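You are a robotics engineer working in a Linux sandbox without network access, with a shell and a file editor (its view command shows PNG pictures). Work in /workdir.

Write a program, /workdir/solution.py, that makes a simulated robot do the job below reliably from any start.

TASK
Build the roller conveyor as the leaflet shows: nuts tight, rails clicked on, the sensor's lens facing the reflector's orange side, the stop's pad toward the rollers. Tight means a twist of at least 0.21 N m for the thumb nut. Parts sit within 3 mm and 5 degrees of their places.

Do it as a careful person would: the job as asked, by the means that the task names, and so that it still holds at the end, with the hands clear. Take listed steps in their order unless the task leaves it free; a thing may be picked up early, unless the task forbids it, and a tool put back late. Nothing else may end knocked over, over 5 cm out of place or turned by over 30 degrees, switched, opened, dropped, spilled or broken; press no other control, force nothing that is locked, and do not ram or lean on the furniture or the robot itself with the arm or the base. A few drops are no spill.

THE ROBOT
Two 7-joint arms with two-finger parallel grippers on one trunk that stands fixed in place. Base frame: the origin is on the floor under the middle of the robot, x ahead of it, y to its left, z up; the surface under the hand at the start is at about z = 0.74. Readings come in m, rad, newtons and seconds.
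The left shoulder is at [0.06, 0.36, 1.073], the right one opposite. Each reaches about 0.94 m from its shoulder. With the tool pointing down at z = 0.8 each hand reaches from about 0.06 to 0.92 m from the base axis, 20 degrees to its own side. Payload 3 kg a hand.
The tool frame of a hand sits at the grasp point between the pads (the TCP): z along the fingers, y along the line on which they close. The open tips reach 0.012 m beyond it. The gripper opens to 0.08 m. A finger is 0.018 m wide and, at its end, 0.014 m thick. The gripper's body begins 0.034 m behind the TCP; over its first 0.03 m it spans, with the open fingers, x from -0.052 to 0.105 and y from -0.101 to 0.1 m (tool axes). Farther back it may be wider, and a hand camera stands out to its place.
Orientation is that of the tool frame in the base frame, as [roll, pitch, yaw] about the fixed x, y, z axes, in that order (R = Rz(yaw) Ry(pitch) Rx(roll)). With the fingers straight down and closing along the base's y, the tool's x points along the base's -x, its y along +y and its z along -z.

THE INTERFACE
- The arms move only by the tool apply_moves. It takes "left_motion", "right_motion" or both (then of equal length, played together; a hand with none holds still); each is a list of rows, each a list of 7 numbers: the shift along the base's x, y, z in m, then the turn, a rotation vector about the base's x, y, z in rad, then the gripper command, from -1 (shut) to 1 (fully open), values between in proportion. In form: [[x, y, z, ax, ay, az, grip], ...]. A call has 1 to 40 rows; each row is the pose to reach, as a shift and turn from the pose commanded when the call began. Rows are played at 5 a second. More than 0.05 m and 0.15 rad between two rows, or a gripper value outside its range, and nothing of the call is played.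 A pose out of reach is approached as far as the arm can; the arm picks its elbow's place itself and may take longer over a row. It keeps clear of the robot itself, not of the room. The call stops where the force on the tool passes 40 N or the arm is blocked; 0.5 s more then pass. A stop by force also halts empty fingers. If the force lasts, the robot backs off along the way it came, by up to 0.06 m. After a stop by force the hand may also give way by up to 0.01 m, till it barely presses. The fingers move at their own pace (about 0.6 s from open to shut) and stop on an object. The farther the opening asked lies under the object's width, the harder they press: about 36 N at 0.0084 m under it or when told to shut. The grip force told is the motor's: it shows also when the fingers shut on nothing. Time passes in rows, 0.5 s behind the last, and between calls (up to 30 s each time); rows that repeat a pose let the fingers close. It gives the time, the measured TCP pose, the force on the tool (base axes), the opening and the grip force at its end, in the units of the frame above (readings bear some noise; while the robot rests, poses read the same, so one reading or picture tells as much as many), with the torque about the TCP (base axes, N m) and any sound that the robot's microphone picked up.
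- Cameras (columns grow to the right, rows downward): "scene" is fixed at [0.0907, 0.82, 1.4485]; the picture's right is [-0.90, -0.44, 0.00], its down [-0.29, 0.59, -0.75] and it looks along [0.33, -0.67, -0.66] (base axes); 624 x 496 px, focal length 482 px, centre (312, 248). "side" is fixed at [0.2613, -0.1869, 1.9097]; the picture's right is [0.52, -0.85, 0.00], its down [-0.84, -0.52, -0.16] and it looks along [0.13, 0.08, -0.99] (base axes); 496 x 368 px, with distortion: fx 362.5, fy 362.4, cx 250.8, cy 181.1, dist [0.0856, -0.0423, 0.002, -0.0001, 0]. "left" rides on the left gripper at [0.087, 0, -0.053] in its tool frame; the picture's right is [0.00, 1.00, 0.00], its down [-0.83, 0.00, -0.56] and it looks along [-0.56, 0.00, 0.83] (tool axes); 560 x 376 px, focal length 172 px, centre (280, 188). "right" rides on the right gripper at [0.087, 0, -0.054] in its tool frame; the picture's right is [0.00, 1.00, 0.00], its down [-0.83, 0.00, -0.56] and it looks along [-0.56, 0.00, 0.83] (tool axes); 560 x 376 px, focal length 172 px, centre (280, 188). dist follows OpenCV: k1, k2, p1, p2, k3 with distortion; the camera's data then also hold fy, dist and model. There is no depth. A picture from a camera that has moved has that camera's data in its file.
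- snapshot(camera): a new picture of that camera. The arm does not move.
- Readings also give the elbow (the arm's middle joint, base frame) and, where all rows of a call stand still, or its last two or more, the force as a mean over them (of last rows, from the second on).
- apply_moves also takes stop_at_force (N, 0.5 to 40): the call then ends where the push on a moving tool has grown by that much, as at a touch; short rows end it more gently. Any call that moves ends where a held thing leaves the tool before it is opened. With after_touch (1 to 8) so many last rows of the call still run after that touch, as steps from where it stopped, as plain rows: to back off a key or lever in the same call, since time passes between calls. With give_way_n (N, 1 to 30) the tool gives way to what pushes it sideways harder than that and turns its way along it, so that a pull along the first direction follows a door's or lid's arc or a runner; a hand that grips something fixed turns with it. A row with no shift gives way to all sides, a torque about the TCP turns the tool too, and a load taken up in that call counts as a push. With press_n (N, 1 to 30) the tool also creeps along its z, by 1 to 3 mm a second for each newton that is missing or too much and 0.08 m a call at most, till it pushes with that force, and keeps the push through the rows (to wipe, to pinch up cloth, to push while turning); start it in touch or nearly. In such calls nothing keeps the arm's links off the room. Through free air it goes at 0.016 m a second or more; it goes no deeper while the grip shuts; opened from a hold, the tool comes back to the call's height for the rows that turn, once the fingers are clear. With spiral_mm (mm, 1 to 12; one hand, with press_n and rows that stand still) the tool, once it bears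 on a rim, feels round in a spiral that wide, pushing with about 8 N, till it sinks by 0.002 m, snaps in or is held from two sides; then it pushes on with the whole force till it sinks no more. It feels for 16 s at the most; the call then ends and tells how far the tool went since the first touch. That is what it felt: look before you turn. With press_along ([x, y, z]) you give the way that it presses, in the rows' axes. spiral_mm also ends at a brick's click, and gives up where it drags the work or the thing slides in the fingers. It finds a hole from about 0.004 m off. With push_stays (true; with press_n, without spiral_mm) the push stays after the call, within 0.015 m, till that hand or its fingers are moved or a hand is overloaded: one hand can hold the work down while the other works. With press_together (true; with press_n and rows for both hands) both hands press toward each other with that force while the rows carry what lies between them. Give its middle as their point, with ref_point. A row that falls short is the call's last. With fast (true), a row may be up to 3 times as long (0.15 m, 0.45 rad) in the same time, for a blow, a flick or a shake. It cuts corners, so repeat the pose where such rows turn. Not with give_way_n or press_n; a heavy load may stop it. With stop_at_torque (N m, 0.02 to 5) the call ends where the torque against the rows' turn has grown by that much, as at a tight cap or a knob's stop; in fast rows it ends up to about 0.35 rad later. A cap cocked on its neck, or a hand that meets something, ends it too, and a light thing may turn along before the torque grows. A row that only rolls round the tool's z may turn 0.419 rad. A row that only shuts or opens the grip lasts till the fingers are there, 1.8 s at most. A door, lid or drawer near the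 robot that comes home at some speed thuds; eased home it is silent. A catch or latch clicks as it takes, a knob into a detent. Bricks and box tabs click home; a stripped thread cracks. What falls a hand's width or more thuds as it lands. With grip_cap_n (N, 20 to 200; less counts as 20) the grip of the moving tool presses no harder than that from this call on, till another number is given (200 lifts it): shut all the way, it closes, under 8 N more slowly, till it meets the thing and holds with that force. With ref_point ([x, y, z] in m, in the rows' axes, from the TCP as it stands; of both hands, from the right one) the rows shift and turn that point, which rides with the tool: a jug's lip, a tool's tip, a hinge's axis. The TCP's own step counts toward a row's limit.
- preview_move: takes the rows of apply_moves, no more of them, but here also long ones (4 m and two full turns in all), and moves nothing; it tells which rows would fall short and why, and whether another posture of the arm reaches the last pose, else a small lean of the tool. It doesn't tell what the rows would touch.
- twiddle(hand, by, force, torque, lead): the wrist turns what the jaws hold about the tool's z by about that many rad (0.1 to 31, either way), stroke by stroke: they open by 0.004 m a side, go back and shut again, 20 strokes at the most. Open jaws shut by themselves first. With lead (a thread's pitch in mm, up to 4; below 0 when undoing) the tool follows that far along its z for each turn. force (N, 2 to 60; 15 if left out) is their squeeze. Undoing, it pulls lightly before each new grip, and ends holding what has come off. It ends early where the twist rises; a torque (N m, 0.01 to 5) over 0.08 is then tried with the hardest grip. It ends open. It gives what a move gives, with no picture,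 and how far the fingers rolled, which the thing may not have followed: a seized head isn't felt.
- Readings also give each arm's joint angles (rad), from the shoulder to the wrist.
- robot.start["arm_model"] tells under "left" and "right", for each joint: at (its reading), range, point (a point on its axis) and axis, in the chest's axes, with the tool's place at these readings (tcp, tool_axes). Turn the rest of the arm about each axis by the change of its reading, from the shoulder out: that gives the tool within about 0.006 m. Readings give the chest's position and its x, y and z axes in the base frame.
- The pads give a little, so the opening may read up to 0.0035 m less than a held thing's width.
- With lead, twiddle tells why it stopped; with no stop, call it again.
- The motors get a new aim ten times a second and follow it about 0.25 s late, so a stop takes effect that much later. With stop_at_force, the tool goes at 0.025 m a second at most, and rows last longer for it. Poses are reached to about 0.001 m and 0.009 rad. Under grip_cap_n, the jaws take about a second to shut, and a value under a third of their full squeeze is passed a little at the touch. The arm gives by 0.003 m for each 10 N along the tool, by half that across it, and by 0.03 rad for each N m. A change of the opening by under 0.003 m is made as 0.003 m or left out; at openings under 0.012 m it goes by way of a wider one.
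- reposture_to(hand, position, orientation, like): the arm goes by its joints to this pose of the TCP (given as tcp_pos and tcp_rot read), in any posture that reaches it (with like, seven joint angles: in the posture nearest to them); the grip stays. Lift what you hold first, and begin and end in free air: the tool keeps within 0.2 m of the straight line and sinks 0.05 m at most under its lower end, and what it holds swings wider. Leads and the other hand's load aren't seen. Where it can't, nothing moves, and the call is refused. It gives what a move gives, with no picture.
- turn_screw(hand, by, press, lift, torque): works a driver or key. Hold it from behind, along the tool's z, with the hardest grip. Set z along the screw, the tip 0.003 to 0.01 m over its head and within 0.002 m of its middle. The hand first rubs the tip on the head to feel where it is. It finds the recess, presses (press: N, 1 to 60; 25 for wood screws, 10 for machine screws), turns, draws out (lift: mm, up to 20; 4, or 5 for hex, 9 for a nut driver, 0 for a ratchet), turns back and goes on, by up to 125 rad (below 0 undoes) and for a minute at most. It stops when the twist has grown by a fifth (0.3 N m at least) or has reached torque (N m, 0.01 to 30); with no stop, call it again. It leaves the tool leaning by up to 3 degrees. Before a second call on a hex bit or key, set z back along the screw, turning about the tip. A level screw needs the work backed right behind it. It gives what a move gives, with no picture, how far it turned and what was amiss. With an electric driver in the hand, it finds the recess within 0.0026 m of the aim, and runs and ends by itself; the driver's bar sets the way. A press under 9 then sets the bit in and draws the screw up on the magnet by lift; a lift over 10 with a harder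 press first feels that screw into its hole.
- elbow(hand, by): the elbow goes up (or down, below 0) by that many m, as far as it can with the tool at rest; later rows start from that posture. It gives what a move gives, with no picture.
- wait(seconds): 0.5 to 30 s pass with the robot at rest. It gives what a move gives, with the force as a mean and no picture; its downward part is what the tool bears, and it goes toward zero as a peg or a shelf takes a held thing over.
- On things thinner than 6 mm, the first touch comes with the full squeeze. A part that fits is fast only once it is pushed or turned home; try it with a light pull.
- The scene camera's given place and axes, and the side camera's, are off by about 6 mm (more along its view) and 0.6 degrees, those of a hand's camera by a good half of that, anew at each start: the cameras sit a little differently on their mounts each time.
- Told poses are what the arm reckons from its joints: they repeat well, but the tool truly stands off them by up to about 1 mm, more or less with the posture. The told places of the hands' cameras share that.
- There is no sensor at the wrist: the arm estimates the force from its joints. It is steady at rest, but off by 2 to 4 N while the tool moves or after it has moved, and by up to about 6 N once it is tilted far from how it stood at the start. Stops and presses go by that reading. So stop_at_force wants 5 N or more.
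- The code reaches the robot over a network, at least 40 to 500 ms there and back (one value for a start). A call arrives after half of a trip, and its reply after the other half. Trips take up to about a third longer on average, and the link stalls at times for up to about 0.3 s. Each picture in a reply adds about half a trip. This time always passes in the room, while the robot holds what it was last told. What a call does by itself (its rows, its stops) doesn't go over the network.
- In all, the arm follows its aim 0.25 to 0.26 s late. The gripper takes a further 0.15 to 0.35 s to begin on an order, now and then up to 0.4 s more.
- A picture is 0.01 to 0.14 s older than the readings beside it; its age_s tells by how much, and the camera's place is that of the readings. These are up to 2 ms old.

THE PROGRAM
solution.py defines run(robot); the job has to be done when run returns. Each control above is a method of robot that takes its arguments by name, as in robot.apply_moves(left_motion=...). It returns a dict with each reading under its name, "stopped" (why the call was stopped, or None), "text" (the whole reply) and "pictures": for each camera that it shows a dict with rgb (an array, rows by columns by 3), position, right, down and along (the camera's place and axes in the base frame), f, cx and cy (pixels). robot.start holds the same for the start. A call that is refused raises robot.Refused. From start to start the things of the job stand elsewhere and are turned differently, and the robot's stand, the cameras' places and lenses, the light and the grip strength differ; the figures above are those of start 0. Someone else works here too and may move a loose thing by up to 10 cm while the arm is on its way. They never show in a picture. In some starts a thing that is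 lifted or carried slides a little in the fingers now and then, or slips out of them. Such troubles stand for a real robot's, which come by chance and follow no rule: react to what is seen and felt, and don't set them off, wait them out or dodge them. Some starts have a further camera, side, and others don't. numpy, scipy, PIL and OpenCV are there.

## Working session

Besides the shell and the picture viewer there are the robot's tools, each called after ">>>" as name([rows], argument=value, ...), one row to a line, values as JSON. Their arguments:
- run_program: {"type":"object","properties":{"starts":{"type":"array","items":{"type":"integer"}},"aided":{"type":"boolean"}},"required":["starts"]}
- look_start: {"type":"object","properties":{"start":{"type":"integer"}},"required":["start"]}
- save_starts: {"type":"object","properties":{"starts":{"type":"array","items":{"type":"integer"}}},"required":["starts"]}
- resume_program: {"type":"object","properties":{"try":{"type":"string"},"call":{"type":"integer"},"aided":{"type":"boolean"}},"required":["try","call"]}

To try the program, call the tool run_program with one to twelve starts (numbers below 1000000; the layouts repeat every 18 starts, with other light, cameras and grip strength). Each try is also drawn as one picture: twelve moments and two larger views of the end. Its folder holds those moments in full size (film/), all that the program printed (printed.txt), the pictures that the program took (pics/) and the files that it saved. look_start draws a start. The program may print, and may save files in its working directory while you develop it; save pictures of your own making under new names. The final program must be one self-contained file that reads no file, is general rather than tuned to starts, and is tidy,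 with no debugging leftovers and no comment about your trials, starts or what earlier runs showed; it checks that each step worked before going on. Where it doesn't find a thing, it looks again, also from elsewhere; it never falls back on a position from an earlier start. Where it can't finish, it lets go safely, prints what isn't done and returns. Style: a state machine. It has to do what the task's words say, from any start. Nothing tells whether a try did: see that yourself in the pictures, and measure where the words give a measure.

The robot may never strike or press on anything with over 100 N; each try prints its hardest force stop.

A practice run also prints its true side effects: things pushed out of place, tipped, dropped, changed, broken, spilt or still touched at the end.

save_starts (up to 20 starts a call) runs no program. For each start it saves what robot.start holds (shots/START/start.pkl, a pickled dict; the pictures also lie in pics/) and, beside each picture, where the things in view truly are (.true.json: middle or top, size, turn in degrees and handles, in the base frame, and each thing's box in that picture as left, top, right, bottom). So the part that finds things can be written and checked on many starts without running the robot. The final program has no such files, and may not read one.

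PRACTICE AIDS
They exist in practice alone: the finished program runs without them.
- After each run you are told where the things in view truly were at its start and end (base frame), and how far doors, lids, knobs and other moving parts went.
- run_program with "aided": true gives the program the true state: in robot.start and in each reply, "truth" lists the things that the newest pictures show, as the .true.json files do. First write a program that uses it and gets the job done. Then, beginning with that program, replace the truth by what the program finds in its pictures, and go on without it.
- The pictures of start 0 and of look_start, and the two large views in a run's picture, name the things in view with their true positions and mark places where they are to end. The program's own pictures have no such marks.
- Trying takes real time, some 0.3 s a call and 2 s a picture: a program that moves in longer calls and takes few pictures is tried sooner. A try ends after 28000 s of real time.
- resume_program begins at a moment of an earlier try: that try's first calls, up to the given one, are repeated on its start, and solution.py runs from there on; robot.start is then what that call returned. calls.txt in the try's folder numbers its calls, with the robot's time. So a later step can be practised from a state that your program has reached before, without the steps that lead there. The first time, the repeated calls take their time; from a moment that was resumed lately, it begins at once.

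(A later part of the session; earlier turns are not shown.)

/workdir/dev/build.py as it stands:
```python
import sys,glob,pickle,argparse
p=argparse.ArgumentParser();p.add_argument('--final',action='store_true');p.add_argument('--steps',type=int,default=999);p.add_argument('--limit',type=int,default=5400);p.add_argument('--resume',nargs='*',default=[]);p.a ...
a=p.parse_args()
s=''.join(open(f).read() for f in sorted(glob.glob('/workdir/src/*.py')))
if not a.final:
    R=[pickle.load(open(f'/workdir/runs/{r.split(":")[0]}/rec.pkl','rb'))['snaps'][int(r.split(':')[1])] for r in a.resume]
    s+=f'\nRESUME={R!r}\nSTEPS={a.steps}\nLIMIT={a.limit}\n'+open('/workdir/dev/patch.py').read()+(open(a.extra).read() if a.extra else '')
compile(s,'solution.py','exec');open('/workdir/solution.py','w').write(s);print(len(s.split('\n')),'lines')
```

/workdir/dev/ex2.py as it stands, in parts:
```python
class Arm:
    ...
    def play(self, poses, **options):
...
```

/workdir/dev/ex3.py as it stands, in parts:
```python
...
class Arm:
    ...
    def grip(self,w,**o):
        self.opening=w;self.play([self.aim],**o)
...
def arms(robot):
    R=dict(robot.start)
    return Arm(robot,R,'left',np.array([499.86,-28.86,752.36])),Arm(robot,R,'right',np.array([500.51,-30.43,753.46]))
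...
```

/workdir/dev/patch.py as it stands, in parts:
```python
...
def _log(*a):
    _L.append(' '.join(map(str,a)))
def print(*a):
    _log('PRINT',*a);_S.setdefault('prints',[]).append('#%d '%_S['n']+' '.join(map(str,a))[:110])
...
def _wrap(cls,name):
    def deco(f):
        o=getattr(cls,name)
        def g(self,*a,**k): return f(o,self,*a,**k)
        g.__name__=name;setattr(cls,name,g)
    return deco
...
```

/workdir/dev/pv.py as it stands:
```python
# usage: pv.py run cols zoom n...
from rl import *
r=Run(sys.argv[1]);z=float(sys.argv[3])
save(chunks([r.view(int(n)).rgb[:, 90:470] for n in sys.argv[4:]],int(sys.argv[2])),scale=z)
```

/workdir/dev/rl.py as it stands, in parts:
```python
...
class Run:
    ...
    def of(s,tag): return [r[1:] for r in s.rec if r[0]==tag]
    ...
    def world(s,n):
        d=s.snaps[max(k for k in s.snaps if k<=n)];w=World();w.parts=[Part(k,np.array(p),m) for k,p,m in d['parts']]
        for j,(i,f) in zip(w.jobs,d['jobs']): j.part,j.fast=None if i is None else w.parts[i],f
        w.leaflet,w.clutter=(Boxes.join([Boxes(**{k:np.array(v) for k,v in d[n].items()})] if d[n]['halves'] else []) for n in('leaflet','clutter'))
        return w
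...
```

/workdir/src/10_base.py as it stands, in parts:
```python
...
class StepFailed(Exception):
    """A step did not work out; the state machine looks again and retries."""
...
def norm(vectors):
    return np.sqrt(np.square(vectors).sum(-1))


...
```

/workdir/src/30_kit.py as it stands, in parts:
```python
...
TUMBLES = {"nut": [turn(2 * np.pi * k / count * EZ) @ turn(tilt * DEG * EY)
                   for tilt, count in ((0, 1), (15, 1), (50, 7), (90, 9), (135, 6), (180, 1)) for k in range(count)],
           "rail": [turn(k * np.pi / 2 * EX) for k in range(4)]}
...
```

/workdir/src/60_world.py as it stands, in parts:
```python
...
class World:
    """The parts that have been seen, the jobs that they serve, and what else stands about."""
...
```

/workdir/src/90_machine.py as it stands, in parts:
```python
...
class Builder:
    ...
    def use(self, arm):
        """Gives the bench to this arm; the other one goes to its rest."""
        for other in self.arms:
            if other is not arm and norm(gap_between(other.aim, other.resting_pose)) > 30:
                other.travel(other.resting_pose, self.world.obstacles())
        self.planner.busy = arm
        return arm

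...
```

```bash
cd /workdir/dev && cat > gym.py <<'E'

# ---- gym: drops parts on purpose to exercise the recovery
_G={'dropped':collections.Counter(),'now':False,'rng':np.random.default_rng()}
_PL=[(500,-30),(600,-30),(600,20),(700,70),(650,-30),(650,70),(550,120),(500,120),(600,170),(600,120),(550,170),(700,-30),(600,70),(500,20),(650,-30),(650,120),(550,120),(500,70)]
@_wrap(Builder,'take_stock')
def _(o,self):
    r=o(self);s=int(np.argmin(norm(np.array(_PL)-self.arms[0].bench[:2,3])))
    kinds,_G['drop']=GYM.get(s,GYM[None])
    self.world.jobs=[j for j in self.world.jobs if j.kind in kinds];_log('GYM',s,kinds)
    return r
@_wrap(Builder,'screw')
def _(o,self): self.job.fast=True;return self.choose
@_wrap(Builder,'carry')
def _(o,self):
    j=self.step.job
    if j and j.kind in _G['drop'] and _G['dropped'][j]<1:
        _G['dropped'][j]+=1;self.use(self.step.arm);_G['now']=True
    return o(self)
@_wrap(Arm,'follow')
def _(o,self,poses):
    if not _G['now']: return o(self,poses)
    _G['now']=False;k=int(_G['rng'].integers(len(poses)//3,len(poses)-2))
    self.play(poses[:k+3],[0]*k+[min(80,self.width+22)]*3);self.opening=0;self.grip(0)
    raise StepFailed('GYM drop')
E
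cat > /tmp/g.py <<'E'
_P=(('reflector','sensor','stop'),)*2
GYM={None:_P,0:(_P[0],()),2:(('frame','rail','nut'),('rail','nut')),6:(('frame','rail'),('frame','rail'))}
E
cat gym.py >> /tmp/g.py; python3 build.py --extra /tmp/g.py --limit 1700
```

```text
2312 lines
```

>>> run_program(starts=[0,2,6,4], aided=true)

```text
start 0: the program ran to its end; ended at 303 s after 177 calls; force stops 0; side effects: none; picture: runs/019_start0/film.png
truly, at the start (base frame, m): side frame middle [0.475, 0.225, 0.766], turned 175.0 degrees; side frame middle [0.413, 0.431, 0.766], turned 132.0 degrees; steel roller middle [0.428, -0.189, 0.763], turned -6.0 degrees; steel roller middle [0.425, -0.323, 0.756], turned -77.0 degrees; steel roller middle [0.463, -0.002, 0.763], turned 73.0 degrees; steel roller middle [0.375, -0.498, 0.75], turned -97.0 degrees; rubber roller middle [0.307, -0.215, 0.75], turned 100.0 degrees; steel roller middle [0.522, -0.117, 0.763], turned 32.0 degrees; rubber roller middle [0.555, -0.246, 0.75], turned 96.0 degrees; steel roller middle [0.773, -0.24, 0.75], turned -150.0 degrees; light sensor middle [0.311, -0.063, 0.763], turned -66.0 degrees; reflector middle [0.64, -0.185, 0.782], turned 151.0 degrees; end stop middle [0.335, 0.005, 0.775], turned -92.0 degrees; thumb nut middle [0.294, 0.114, 0.749], turned -12.0 degrees; guide rail middle [0.497, -0.399, 0.749], turned 3.0 degrees; thumb nut middle [0.312, 0.051, 0.749], turned -107.0 degrees
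truly, at the end (base frame, m): side frame middle [0.475, 0.225, 0.766], turned 175.0 degrees; side frame middle [0.413, 0.431, 0.766], turned 132.0 degrees; steel roller middle [0.428, -0.189, 0.763], turned -6.0 degrees; steel roller middle [0.425, -0.323, 0.756], turned -77.0 degrees; steel roller middle [0.62, 0.305, 0.75], turned 90.0 degrees; steel roller middle [0.375, -0.498, 0.75], turned -97.0 degrees; rubber roller middle [0.307, -0.215, 0.75], turned 100.0 degrees; steel roller middle [0.529, -0.535, 0.75], turned -90.0 degrees; rubber roller middle [0.555, -0.246, 0.75], turned 96.0 degrees; steel roller middle [0.773, -0.24, 0.75], turned -150.0 degrees; light sensor middle [0.443, 0.142, 0.795], turned -91.0 degrees; reflector middle [0.56, 0.142, 0.795], turned -90.0 degrees; end stop middle [0.5, -0.199, 0.788], turned -90.0 degrees; thumb nut middle [0.294, 0.114, 0.749], turned -12.0 degrees; guide rail middle [0.497, -0.399, 0.749], turned 3.0 degrees; thumb nut middle [0.312, 0.051, 0.749], turned -107.0 degrees
calls 177 pics 58 sim 303.4 real 593 cpu 99 0 fails #177 The conveyor is built.

start 2: the program ran to its end; ended at 650 s after 340 calls; force stops 1, the hardest at 40 N; side effects: none; picture: runs/019_start2/film.png
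truly, at the start (base frame, m): side frame middle [0.588, 0.278, 0.766], turned 172.0 degrees; side frame middle [0.582, 0.418, 0.766], turned -17.0 degrees; steel roller middle [0.452, -0.263, 0.756], turned 60.0 degrees; steel roller middle [0.412, 0.068, 0.75], turned 91.0 degrees; steel roller middle [0.619, -0.496, 0.75], turned -171.0 degrees; steel roller middle [0.54, -0.065, 0.763], turned -169.0 degrees; rubber roller middle [0.507, -0.163, 0.763], turned -106.0 degrees; steel roller middle [0.793, -0.249, 0.75], turned 36.0 degrees; rubber roller middle [0.778, -0.153, 0.75], turned -32.0 degrees; steel roller middle [0.633, 0.043, 0.763], turned -148.0 degrees; light sensor middle [0.427, -0.088, 0.788], turned 140.0 degrees; reflector middle [0.371, -0.098, 0.782], turned 100.0 degrees; end stop middle [0.377, -0.172, 0.775], turned 134.0 degrees; thumb nut middle [0.37, 0.295, 0.749], turned -32.0 degrees; guide rail middle [0.569, -0.371, 0.749], turned 0.0 degrees; thumb nut middle [0.424, 0.094, 0.749], turned 49.0 degrees
truly, at the end (base frame, m): side frame middle [0.673, 0.021, 0.779], turned 90.0 degrees; side frame middle [0.528, 0.02, 0.779], turned -90.0 degrees; steel roller middle [0.452, -0.263, 0.756], turned 60.0 degrees; steel roller middle [0.412, 0.068, 0.75], turned 91.0 degrees; steel roller middle [0.619, -0.496, 0.75], turned -171.0 degrees; steel roller middle [0.39, 0.189, 0.75], turned -180.0 degrees; rubber roller middle [0.507, -0.163, 0.763], turned -106.0 degrees; steel roller middle [0.793, -0.249, 0.75], turned 36.0 degrees; rubber roller middle [0.778, -0.153, 0.75], turned -32.0 degrees; steel roller middle [0.434, 0.19, 0.75], turned 179.0 degrees; light sensor middle [0.427, -0.088, 0.788], turned 140.0 degrees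; reflector middle [0.371, -0.098, 0.782], turned 100.0 degrees; end stop middle [0.377, -0.172, 0.775], turned 134.0 degrees; thumb nut middle [0.689, 0.02, 0.771], turned -47.0 degrees; guide rail middle [0.556, 0.02, 0.807], turned 90.0 degrees; thumb nut middle [0.511, 0.02, 0.771], turned -120.0 degrees
calls 340 pics 104 sim 649.7 real 1169 cpu 205 6 fails #340 The conveyor is built.

start 6: the program ran to its end; ended at 954 s after 374 calls; force stops 0; side effects: none; picture: runs/019_start6/film.png
truly, at the start (base frame, m): side frame middle [0.48, 0.401, 0.766], turned 180.0 degrees; side frame middle [0.479, 0.528, 0.766], turned 13.0 degrees; steel roller middle [0.359, 0.212, 0.75], turned 0.0 degrees; steel roller middle [0.409, -0.071, 0.75], turned -130.0 degrees; steel roller middle [0.565, 0.206, 0.763], turned 169.0 degrees; steel roller middle [0.724, -0.047, 0.75], turned 44.0 degrees; rubber roller middle [0.485, -0.043, 0.763], turned 3.0 degrees; steel roller middle [0.536, 0.089, 0.763], turned 62.0 degrees; rubber roller middle [0.541, -0.187, 0.756], turned -66.0 degrees; steel roller middle [0.65, -0.168, 0.76], turned 0.0 degrees; light sensor middle [0.336, -0.228, 0.782], turned 160.0 degrees; reflector middle [0.605, -0.088, 0.782], turned 149.0 degrees; end stop middle [0.402, -0.17, 0.781], turned 27.0 degrees; thumb nut middle [0.317, 0.029, 0.749], turned -3.0 degrees; guide rail middle [0.476, -0.283, 0.749], turned 0.0 degrees; thumb nut middle [0.419, 0.017, 0.749], turned 24.0 degrees
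truly, at the end (base frame, m): side frame middle [0.681, 0.112, 0.782], turned 123.0 degrees; side frame middle [0.616, 0.125, 0.791], turned 106.0 degrees; steel roller middle [0.359, 0.212, 0.75], turned 0.0 degrees; steel roller middle [0.409, -0.071, 0.75], turned -130.0 degrees; steel roller middle [0.683, 0.577, 0.75], turned -180.0 degrees; steel roller middle [0.724, -0.047, 0.75], turned 44.0 degrees; rubber roller middle [0.507, -0.341, 0.75], turned -90.0 degrees; steel roller middle [0.684, 0.425, 0.75], turned -180.0 degrees; rubber roller middle [0.541, -0.187, 0.756], turned -66.0 degrees; steel roller middle [0.65, -0.168, 0.76], turned 0.0 degrees; light sensor middle [0.336, -0.228, 0.782], turned 160.0 degrees; reflector middle [0.605, -0.088, 0.782], turned 149.0 degrees; end stop middle [0.402, -0.17, 0.781], turned 27.0 degrees; thumb nut middle [0.317, 0.029, 0.749], turned -3.0 degrees; guide rail middle [0.476, -0.283, 0.749], turned 0.0 degrees; thumb nut middle [0.419, 0.017, 0.749], turned 24.0 degrees
calls 374 pics 150 sim 953.6 real 1652 cpu 517 7 fails #374 Not done: far frame, near frame, far rail, near rail

start 4: the program ran to its end; ended at 556 s after 261 calls; force stops 0; side effects: none; picture: runs/019_start4/film.png
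truly, at the start (base frame, m): side frame middle [0.61, 0.243, 0.766], turned -180.0 degrees; side frame middle [0.627, 0.371, 0.766], turned 161.0 degrees; steel roller middle [0.425, -0.196, 0.75], turned -179.0 degrees; steel roller middle [0.719, -0.19, 0.763], turned -115.0 degrees; steel roller middle [0.666, -0.071, 0.763], turned -175.0 degrees; steel roller middle [0.566, -0.441, 0.75], turned -90.0 degrees; rubber roller middle [0.51, -0.318, 0.76], turned 0.0 degrees; steel roller middle [0.698, -0.487, 0.75], turned -85.0 degrees; rubber roller middle [0.669, 0.054, 0.763], turned 113.0 degrees; steel roller middle [0.748, -0.093, 0.763], turned 52.0 degrees; light sensor middle [0.689, 0.181, 0.782], turned 171.0 degrees; reflector middle [0.527, 0.15, 0.782], turned -81.0 degrees; end stop middle [0.487, -0.13, 0.781], turned -117.0 degrees; thumb nut middle [0.512, 0.086, 0.749], turned 109.0 degrees; guide rail middle [0.604, -0.423, 0.749], turned -1.0 degrees; thumb nut middle [0.504, -0.232, 0.749], turned 164.0 degrees
truly, at the end (base frame, m): side frame middle [0.61, 0.243, 0.766], turned -180.0 degrees; side frame middle [0.627, 0.371, 0.766], turned 161.0 degrees; steel roller middle [0.425, -0.196, 0.75], turned -179.0 degrees; steel roller middle [0.726, -0.58, 0.75], turned -90.0 degrees; steel roller middle [0.749, 0.442, 0.75], turned -90.0 degrees; steel roller middle [0.566, -0.441, 0.75], turned -90.0 degrees; rubber roller middle [0.51, -0.318, 0.76], turned 0.0 degrees; steel roller middle [0.698, -0.487, 0.75], turned -85.0 degrees; rubber roller middle [0.673, 0.517, 0.75], turned 90.0 degrees; steel roller middle [0.748, -0.093, 0.763], turned 52.0 degrees; light sensor middle [0.689, 0.181, 0.782], turned 171.0 degrees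; reflector middle [0.692, 0.136, 0.777], turned 0.0 degrees; end stop middle [0.487, -0.13, 0.781], turned -117.0 degrees; thumb nut middle [0.512, 0.086, 0.749], turned 109.0 degrees; guide rail middle [0.604, -0.423, 0.749], turned -1.0 degrees; thumb nut middle [0.504, -0.232, 0.749], turned 164.0 degrees
calls 261 pics 111 sim 556.3 real 1001 cpu 267 2 fails #261 Not done: reflector, sensor, stop
```

```bash
cd /workdir; cat > dev/br.sh <<'E'
# brief log: br.sh run_start [from-pattern]
sed -n "/${2:-.}/,\$p" /workdir/runs/${1%_*}_start${1#*_}/log.txt | grep -E "^==|PRINT|found|missing \{'|STOP|spiral|search_table|preview|Error" | grep -v "force on the tool changed" | sed -E 's/ +/ /g; s/\[ /[/g; s/ F \[[^]]*\]//; s/; the commanded.*heard/ heard/; s/; the commanded.*//; s/([0-9]{2})\.[0-9]?/\1/g; s/^== (#[0-9]+) t[0-9]+ [^|]*\|/\1/' | cut -c1-135
E
sh dev/br.sh 019_2 "GYM drop"; echo; sh dev/br.sh 019_4 "GYM drop"; echo;  sh dev/br.sh 019_6 "GYM drop" | uniq -c | cut -c7- | grep -v missing
```

```text
PRINT carry: GYM drop
 found nut m0.45 [-53 112 62] y-1.4 t100 terr[176 -162 66] yaw-32 tilt0
#132 nut fit left [-227 276 4.1] y15 t7.9 41 -> [89 0. 26] y0.0 t8.0 39 cost 0.2 1s
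== #146 t271 far nut fasten left [88 0. 25] y0.0 t0.0 0.0
#147 nut ASIDE left [-48 113 69] y179 t16 41 -> [-33 305 8.2] y180 t31 39 cost 2.3 3s
PRINT approach: the nut is not where it was
 missing {'nut': 1} 16s
 > search_table #160
 found nut m0.42 [168 -44 -1.4] y53 t46 terr[0.7 -0.7 -0.7] yaw166 tilt46
#177 nut fit left [170 -38 12] y41 t22 41 -> [-94 -1.4 32] y15 t26 39 cost 6.6 1s
PRINT carry: GYM drop
 found nut m0.45 [83 -59 16] y-127 t90 terr[0.2 -0.5 -0.9] yaw144 tilt90
PRINT choose: no way found for the near nut
#195 nut ASIDE left [80 -62 24] y22 t6.0 54 -> [12 301 8. ] y-125 t33 44 cost 6.2 8s
#210 nut fit left [15 307 5.4] y88 t27 41 -> [-91 -0.6 25] y15 t26 39 cost 2.4 0s
 #222 STOP stopped in row 9 (left hand): the force on the tool passed its limit at 40 N (the readings heard None [-90 0.3 25] y15 t30
== #225 t434 near nut fasten left [-88 0. 25] y0.0 t0.0 0.0
#225 rail fit right [-31 -391 2. ] y0.0 t0.5 26 -> [45 -0. 60] y90 t0.0 24 cost 1.1 1s
PRINT carry: GYM drop
 found rail m0.58 [-2.5 -240 21] y33 t6.6 terr[-0.5 -0.7 -0.6] yaw33 tilt9
#244 rail fit right [-22 -431 4.5] y0.4 t2.2 26 -> [45 -0. 62] y90 t0.0 24 cost 0.6 0s
== #258 t497 far rail fasten right [45 0. 76] y90 t0.0 0.0
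#263 rail fit right [-27 -256 29] y33 t6.6 26 -> [-45 -30 60] y90 t0.0 24 cost 1.0 0s
PRINT carry: GYM drop
 found rail m0.68 [-34 -154 15] y81 t93 terr[0.5 -0.5 -0.1] yaw78 tilt90
#281 rail ASIDE right [-54 -241 29] y77 t5.3 33 -> [-219 -24 145] y-0.0 t45 31 cost 6.0 4s
#307 rail fit left [-14 350 3.4] y0.2 t0.3 26 -> [-45 0. 62] y-90 t0.0 24 cost 0.5 0s
== #321 t617 near rail fasten left [-45 0. 76] y-90 t0.0 0.0
PRINT The conveyor is built.

PRINT carry: GYM drop
 missing {'reflector': 1} 18s
 > search_table #141
 found reflector m0.21 [-155 -90 34] y-172 t97 terr[-198 -214 5.2] yaw0.0 tilt99
 missing {'reflector': 1} 21s
 missing {'reflector': 1} 9s
 > search_table #176
 found reflector m0.20 [241 36 30] y-175 t89 terr[158 -136 6.5] yaw0.0 tilt99
 missing {'reflector': 1} 17s
 missing {'reflector': 1} 10s
 > search_table #211
 missing {'reflector': 1} 9s
 found reflector m0.19 [229 -80 25] y-72 t87 terr[171 -285 2.7] yaw0.0 tilt99
 missing {'reflector': 1} 14s
 > search_table #246
 found reflector m0.35 [69 197 30] y148 t99 terr[-0.1 0.1 -0.3] yaw0.0 tilt99
PRINT Not done: reflector, sensor, stop

1 PRINT carry: GYM drop
1  found frame m0.26 [-142 256 -13] y151 t0.2 terr[-99 76 -23] yaw149 tilt20
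1  found frame m0.30 [-34 187 10] y150 t3.0 terr[7.4 7.5 1.6] yaw149 tilt20
1  found frame m0.25 [-46 191 11] y150 t1.7 terr[-3.8 11 1.6] yaw149 tilt20
1 #123 frame fit left [-47 190 43] y-29 t1.7 18 -> [45 -0. 32] y-90 t0.0 16 cost 0.1 0s
1 PRINT grasp: the fingers did not close on the frame
1  found frame m0.29 [-81 13 10] y90 t1.9 terr[-26 -185 -2.1] yaw133 tilt58
1  found frame m0.23 [80 -48 7.9] y-90 t3.1 terr[82 -245 -2.9] yaw133 tilt58
1  > search_table #150
1  found frame m0.31 [-69 -43 9.7] y90 t2.4 terr[-13 -242 -2.9] yaw133 tilt58
1  found frame m0.23 [-47 -124 13] y-0.9 t1.0 terr[-19 -350 1.4] yaw133 tilt58
1  found frame m0.24 [-45 -64 11] y180 t2.7 terr[-17 -233 -2.4] yaw133 tilt58
1 #177 frame fit left [-43 -63 43] y0.2 t9.9 18 -> [45 -2.1 32] y-90 t10 16 cost 0.3 0s
1 PRINT grasp: the fingers did not close on the frame
1  found frame m0.21 [-58 -125 13] y-0.1 t0.6 terr[-30 -350 0.5] yaw133 tilt58
1  found frame m0.23 [-46 -6.5 9. ] y0.1 t2.4 terr[-18 -230 -2.2] yaw133 tilt58
1 #199 frame fit left [-44 -5.2 41] y-179 t9.6 18 -> [45 2.1 32] y-90 t10 16 cost 0.5 0s
1 PRINT grasp: the fingers did not close on the frame
1  found frame m0.23 [80 -24 8.8] y-89 t2.6 terr[81 -222 -2.2] yaw133 tilt58
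1  > search_table #222
1 #251 frame fit left [-74 434 30 ] y-167 t0.4 18 -> [45 -0. 42] y-90 t0.0 16 cost 1.7 0s
1 PRINT align: the frame has slipped
1  found frame m0.28 [47 -1.9 13] y106 t2.8 terr[5.3 1.2 2.6] yaw106 tilt14
1  found frame m0.28 [31 6.3 10] y106 t2.2 terr[-10 9.2 -1. ] yaw106 tilt14
1  found frame m0.29 [-32 3.1 10] y-90 t2.1 terr[-127 -2. -2.4] yaw106 tilt14
1  found frame m0.31 [44 10 12 ] y107 t2.5 terr[2.8 13 0.9] yaw106 tilt14
1  found frame m0.24 [-85 -71 11] y90 t1.2 terr[-124 -76 -1.4] yaw106 tilt14
1  found frame m0.24 [-50 -53 11 ] y89 t0.9 terr[-89 -58 -1.4] yaw106 tilt14
1  found frame m0.26 [-46 32 10] y90 t1.6 terr[-85 27 -2.4] yaw106 tilt14
1  > search_table #306
1 #336 frame fit right [43 10 44 ] y107 t2.5 18 -> [45 0. 32] y90 t0.0 16 cost 0.1 0s
1 PRINT grasp: the fingers met something at the frame
1  found frame m0.31 [35 -5.6 9.7] y106 t2.9 terr[-6.3 -3.3 -1.5] yaw106 tilt14
1  found frame m0.27 [36 34 13] y106 t1.7 terr[-4.7 36 1.8] yaw106 tilt14
1  found frame m0.31 [35 -5.6 10] y106 t2.3 terr[-6. -3.5 -1.1] yaw106 tilt14
1  found frame m0.28 [47 -2. 14] y106 t2.0 terr[6.1 0. 2.6] yaw106 tilt14
1 #365 steel roller ASIDE right [164 -157 2.8] y134 t2.2 34 -> [180 -281 2.3] y90 t0.0 32 cost 3.4 2s
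1 PRINT grasp: the fingers met something at the steel roller
1 PRINT Not done: far frame, near frame, far rail, near rail
```

```bash
cd /workdir && grep -n -B4 -A3 "#222 STOP" runs/019_start2/log.txt | sed -E 's/ +/ /g' | cut -c1-190; grep -n -E "sight frame|found frame" runs/019_start6/log.txt | sed -E 's/ +/ /g' | cut -c1-60 | head -30 | grep sight; cd dev; python3 pv.py 019_6 3 1.2 $(python3 -c "
from rl import *
r=Run('019_6');F=[f[0] for f in r.of('find') if len(f[0])==3]
print(*[n for lo in (100,130,255) for n in next(f for f in F if f[0]>lo)])" | tee /dev/stderr)
```

```text
118- sight nut [213, 215] m0.46 [ 14.9 302.5 0.4] y73.4 t53.7 d [-0.6 -0.2 1.2 -0.1 0.7 -1. ] terr[ 0.9 -1.5 0.1] yaw-35.0 tilt53
119- feel #217 left -0.3 err [ 0.2 0. -0.3 0.1 0.1 0.2] F [-1.2, -2.6, 0.6] w40.7
120- grip w26.6 g 37.8
121- align #220 held d [-1.2 0.1 1.4 0.1 4.2 -0.1] drift [-0.1 0.5 0.1 -0.1 -0.1 0. ] prior terr[ 0.7 0.9 -0.1] yaw-120.0 tilt0 post terr[ 2.4 0.8 -1. ] 
122: #222 STOP stopped in row 9 (left hand): the force on the tool passed its limit at 40 N (the readings heard None F [0.7, -1.2, 1.8] [-90.8 0.3 25.1] y15.0 t30.4
123- feel #222 left 2.7 err [ 2.2 0.9 2.7 0.1 -0.2 0. ] F [0.7, -1.2, 1.8] w26.6
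124- sight nut [225] m0.33 [-89. 0.3 18.2] y0.0 t0.1 d [-0.1 0.3 -0.2 -0. 0.1 0. ] terr[ 0. 0.3 -0.1] yaw-120.0 tilt0
125-.. choose #225
47: sight frame [96, 98] m0.72 [-68.1 254.2 -13.3] y179.7 t0
54: sight frame [106, 108, 110] m0.19 [-24.2 156.6 39. ] y14
57: sight frame [112, 114, 116] m0.59 [-75. 434.5 -12.8] y12
59: sight frame [112, 114, 116] m0.18 [-143.9 257. -12.8] y1
62: sight frame [118, 120, 122] m0.59 [-74.9 433.8 -12.8] y1
63: sight frame [118, 120, 122] m0.23 [-34.2 187. 10.6] y151
68: sight frame [125, 127] m0.29 [-46.9 192.3 10.2] y150.1 t
74: sight frame [134, 136, 138] m0.58 [-75. 434.2 -12.8] y12
75: sight frame [134, 136, 138] m0.17 [-46.8 191.5 11.1] y14
80: sight frame [140, 142, 144] m0.23 [-84.3 13. 12.9] y90.4
84: sight frame [146, 148, 150] m0.15 [ 81.7 -47. 9.6] y-90.
91: sight frame [166, 168, 170] m0.25 [-71. -44.3 9.7] y90.7
98: sight frame [172, 174, 176] m0.21 [ -48.1 -126.5 14.9] y
103: sight frame [179, 181] m0.28 [-45.2 -64.4 10.4] y-179.8
111: sight frame [188, 190, 192] m0.20 [-44.8 -64.9 10.3] y-
119: sight frame [194, 196, 198] m0.25 [ -58.4 -127.6 14.1] 
124: sight frame [202, 204] m0.21 [-47.7 -4.8 8.5] y0.3 t0.9
132: sight frame [212, 214, 216] m0.24 [-46.4 -3. 7.1] y0.2 106 108 110 134 136 138 266 268 270
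```

View /workdir/v/a.png

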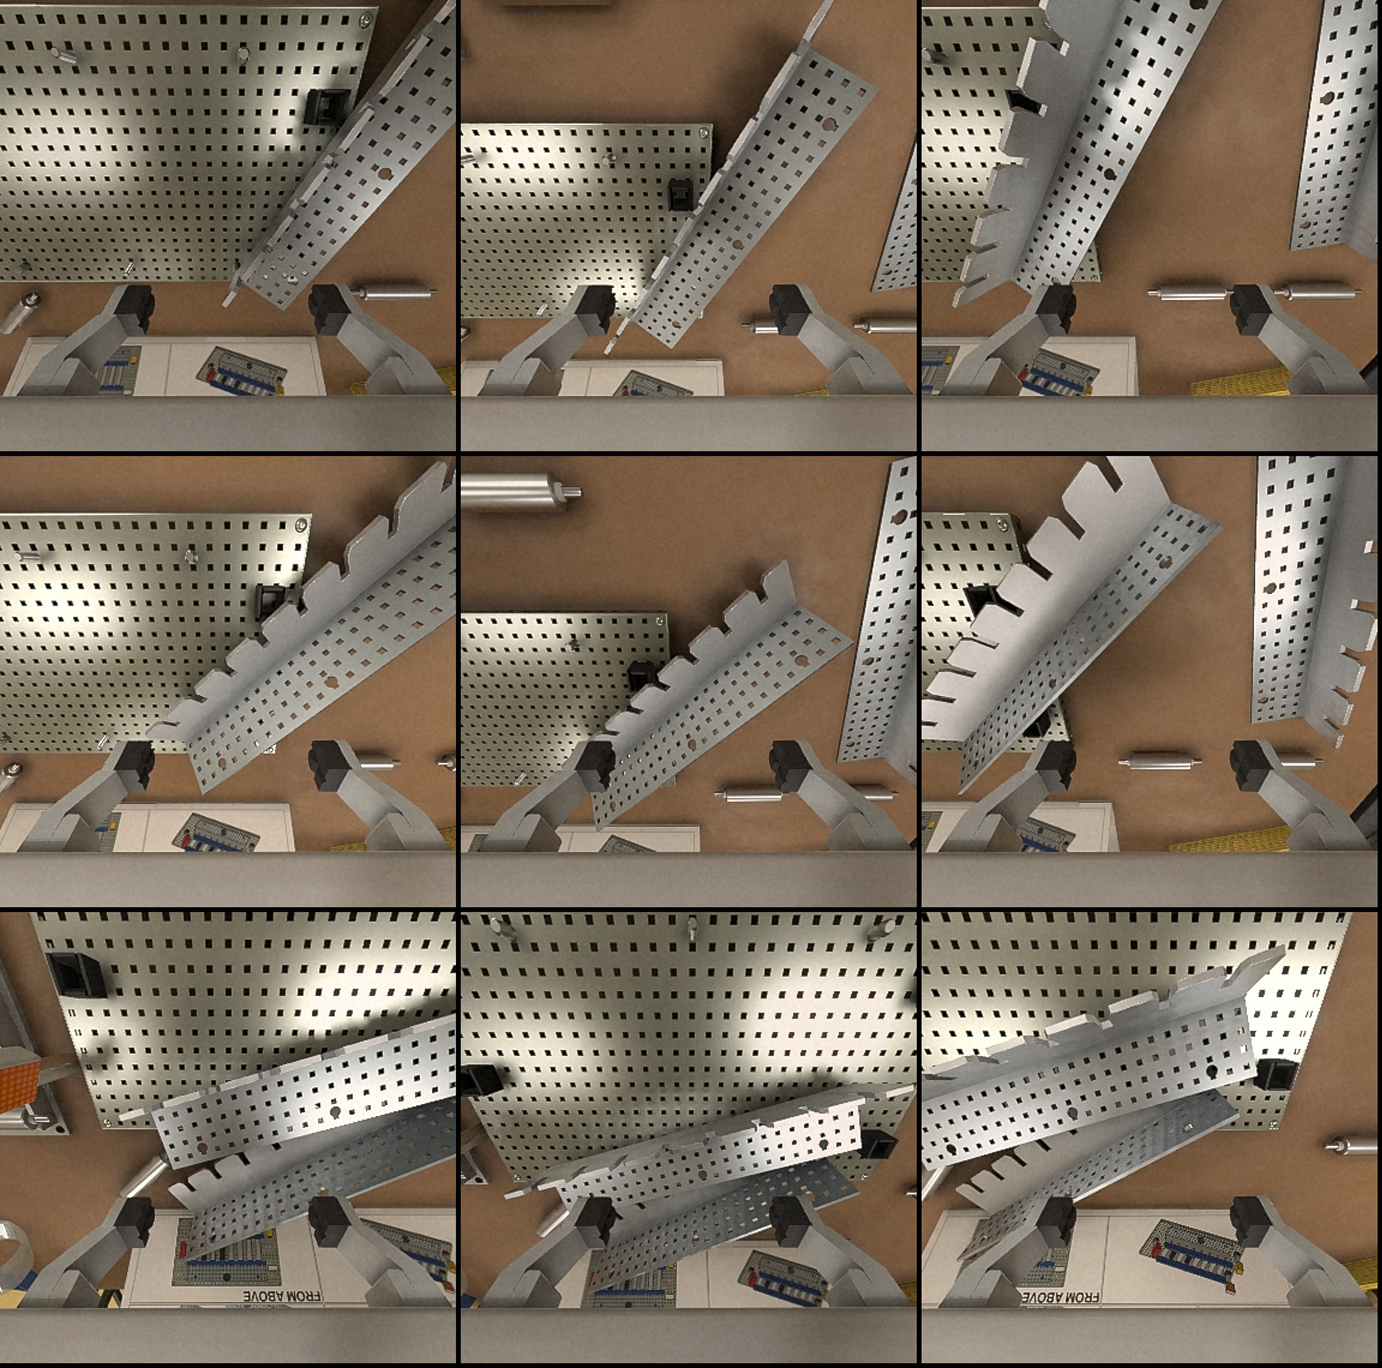

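```bash
cd /workdir
cat src/45_plate.py; cat dev/t5.py
```

```text
# ---------------------------------------------------------------- the plate's hole grid

def dark_dots(view, grid, farthest):
    """The middles of small dark spots on a plane that is given as a grid of points 1 mm apart."""
    image = cv2.GaussianBlur(sample(view.grey, view.project(grid)), (0, 0), 0.7)
    filled = cv2.morphologyEx(image, cv2.MORPH_CLOSE, cv2.getStructuringElement(cv2.MORPH_ELLIPSE, (9, 9)))
    depth = cv2.GaussianBlur((filled - image) / (filled + 8), (0, 0), 1.4)
    usable = cv2.erode(np.uint8(view.shows(grid) & (norm(grid - view.eye) < farthest)), np.ones((11, 11)),
                       borderValue=0)
    i, j = np.nonzero((depth == ndimage.maximum_filter(depth, 9)) & (depth > 0.05) & (usable > 0))
    points = grid[i, j]
    for di, dj in ((1, 0), (0, 1)):
        before, after = depth[i - di, j - dj], depth[i + di, j + dj]
        part = 0.5 * (before - after) / (before + after - 2 * depth[i, j] - 1e-9)
        points = points + part[:, None] * (grid[di, dj] - grid[0, 0])
    return points


def grid_members(points):
    """The points that have neighbours one pitch away at right angles, and four times the grid's angle."""
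    pairs = cKDTree(points).query_pairs(PITCH * 1.13, output_type="ndarray")
    pairs = pairs[norm(points[pairs[:, 0]] - points[pairs[:, 1]]) > PITCH * 0.88]
    steps = points[pairs[:, 0]] - points[pairs[:, 1]]
    votes = np.zeros(len(points), complex)
    for ends in pairs.T:
        np.add.at(votes, ends, np.exp(4j * np.arctan2(steps[:, 1], steps[:, 0])))
    return points[abs(votes) > 2.5], votes[abs(votes) > 2.5]


def locate_plate(views):
    """The plate's rough pose, as the place of its size that holds the most grid holes; or None."""
    grid = level_grid((200, -550), (1000, 550), 0, 1.0)
    found = [grid_members(dark_dots(view, grid, 480)) for view in views]
    points, votes = (np.concatenate(column) for column in zip(*found))
    if len(points) < 80:
        return None
    likely = np.linspace(-np.pi, np.pi, 180)
    yaw = likely[np.exp(20 * np.cos(np.angle(votes) - likely[:, None])).sum(1).argmax()] / 4
    points = points[np.cos(np.angle(votes) - 4 * yaw) > 0.95]
    frame = flat(*np.median(points, 0), yaw)
    grid = apply(frame, level_grid((-400, -500), (400, 500), 0, 1.0))
    tally = sum(view.shows(grid) & (norm(grid - view.eye) < 480) for view in views) * -0.25 / PITCH ** 2
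    local = apply(inv(frame), points)
    tally += np.histogram2d(local[:, 0], local[:, 1], tally.shape, ((-400, 400), (-500, 500)))[0]
    size = np.int32(PLATE_HOLES[::-1] * PITCH)
    merit = 2 * cv2.boxFilter(tally, -1, size, normalize=False) - cv2.boxFilter(tally, -1, size + 50, normalize=False)
    return flat(*grid[np.unravel_index(merit.argmax(), merit.shape)], yaw) if merit.max() > 30 else None


def number_holes(view):
    """Pixels of the plate's holes and their places on the grid, right up to whole pitches; or None."""
    points = dark_dots(view, level_grid((-150, -235), (150, 235), 0, 1.0), 330)
    members = grid_members(points)[0][:, :2]
    if len(members) < 40:
        return None
    phases = np.exp(2j * np.pi * members / PITCH)
    agreement = ((norm(members[:, None] - members) < 40) @ phases * phases.conj()).real.sum(1)
    seed = members[(agreement - norm(members) / 20).argmax()]
    mapping = np.array([[1, 0, -seed[0]], [0, 1, -seed[1]], [0, 0, PITCH]])
    for radius, slack in ((30, 0.25), (50, 0.12), (80, 0.12), (130, 0.1), (200, 0.1), (500, 0.08), (500, 0.07)):
        places = cv2.perspectiveTransform(points[None, :, :2], mapping)[0]
        good = (norm(points[:, :2] - seed) < radius) & (norm(places - places.round()) < slack)
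        mapping = cv2.findHomography(points[good, :2], places[good].round())[0] if good.sum() > 8 else None
        if mapping is None:
            return None
    return view.project(points[good]), np.c_[places[good].round() * PITCH, np.zeros(good.sum())]


def calibrate(views, bench):
    """The bench frame and the camera's mount that fit the holes in all these views; or None."""
    found = [(view, *holes) for view in views if (holes := number_holes(view)) and len(holes[0]) > 50]
    if len(found) < 4:
        return None
    # Each view tells where its camera stands up to whole pitches; one mount offset suits them all.
    offsets = np.array(list(itertools.product(np.arange(-14, 14.1, 0.7), np.arange(-14, 14.1, 0.7), range(-22, 23))))
    shifts = []
    for view, pixels, places in found:
        lens = np.array([[view.focal, 0, view.centre[0]], [0, view.focal, view.centre[1]], [0, 0, 1]])
        _, spin, place = cv2.solvePnP(places, pixels, lens, None)
        eye = place_of(inv(shift(*place.ravel()) @ turn(spin)))
        shifts.append(apply(view.pose, offsets) - eye)
    shifts = np.array(shifts)
    phases = np.exp(2j * np.pi * shifts[..., :2] / PITCH).mean(0)
    best = (abs(phases).sum(1) - shifts[..., 2].var(0) / 12 - (norm(offsets) / 80) ** 2).argmax()
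    origin = np.angle(phases[best]) / (2 * np.pi) * PITCH
    for (_, _, places), moved in zip(found, shifts[:, best]):
        places[:, :2] += np.round((moved[:2] - origin) / PITCH) * PITCH
    # The plate's middle is where its outline takes in the most holes and the fewest places without one.
    holes = np.concatenate([places for _, _, places in found])
    lattice = level_grid((-16 * PITCH, -22 * PITCH), (16 * PITCH, 22 * PITCH), 0, PITCH).reshape(-1, 3)
    watched = sum(view.shows(lattice) & (norm(lattice - view.eye) < 280) for view, _, _ in found)
    middles = (np.array(list(itertools.product(range(-5, 6), repeat=2))) + (PLATE_HOLES - 1) % 2 / 2) * PITCH
    inside = (abs(np.r_[holes, lattice][:, :2] - middles[:, None]) < PLATE_HOLES * PITCH / 2).all(2)
    merit = inside @ np.r_[np.ones(len(holes)), -0.3 * watched]
    if np.diff(np.sort(merit))[-1] < 4:
        return None
    middle = np.r_[middles[merit.argmax()], 0]

    def misfit(values):
        errors = [values[9:11] * 2000]
        for view, pixels, places in found:
            camera = inv(bench @ nudged(np.eye(4), values[6:])) @ view.told @ nudged(np.eye(4), values[:6])
            local = apply(inv(camera), places - middle)
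            errors.append((view.centre + view.focal * local[:, :2] / local[:, 2:] - pixels).ravel())
        return np.concatenate(errors)

    first = np.r_[offsets[best], 0, 0, 0, origin + middle[:2], shifts[:, best, 2].mean(), 0, 0, 0]
    fitted = least_squares(misfit, first, loss="soft_l1", f_scale=0.3, x_scale="jac")
    if np.median(abs(fitted.fun)) > 0.5:
        return None
    return bench @ nudged(np.eye(4), fitted.x[6:]), nudged(np.eye(4), fitted.x[:6])
from lib import *
CENTRE={'frame':(0,-27.5,26),'sensor':(2.5,0,42),'reflector':(0,0,42),'stop':(3,0,35)}
def err(kind,q,T):
    c=apply(q,CENTRE.get(kind,(0,0,0)));return min([norm(c-k[1]) for k in T if k[0]==kind])
if __name__=='__main__':
  for s in map(int,sys.argv[1:]):
    V=survey(s);t=time.time();T=true_parts(s);w=World();w.leaflet=find_leaflet(V);out=[]
    for kind in STOCK:
        out.append('|'+kind[:3]);extra=[]
        for m,q in w.candidates(kind,V,AREA,(-1,9)):
            p=Part(kind,q)
            if p.body.clearance(w.known())<-3: continue
            e=err(kind,q,T)
            if w.missing(kind): w.parts.append(p);out.append('%d'%(m*100)+('' if e<1.5 or kind=='rail' and e>25 else '(%.1f)'%e))
            else: out.append('/%d'%(m*100)+('*' if e<5 else ''));break
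        if w.missing(kind): out.append('MISSING')
    w.clutter=find_clutter(V,w.known().grown(12))
    print(s,'%.0fs'%(time.time()-t),*out,'clutter',len(w.clutter.halves))
    pickle.dump(([(p.kind,p.pose) for p in w.parts],w.leaflet.__dict__,w.clutter.__dict__),open(f'/tmp/w{s}.pkl','wb'))
```

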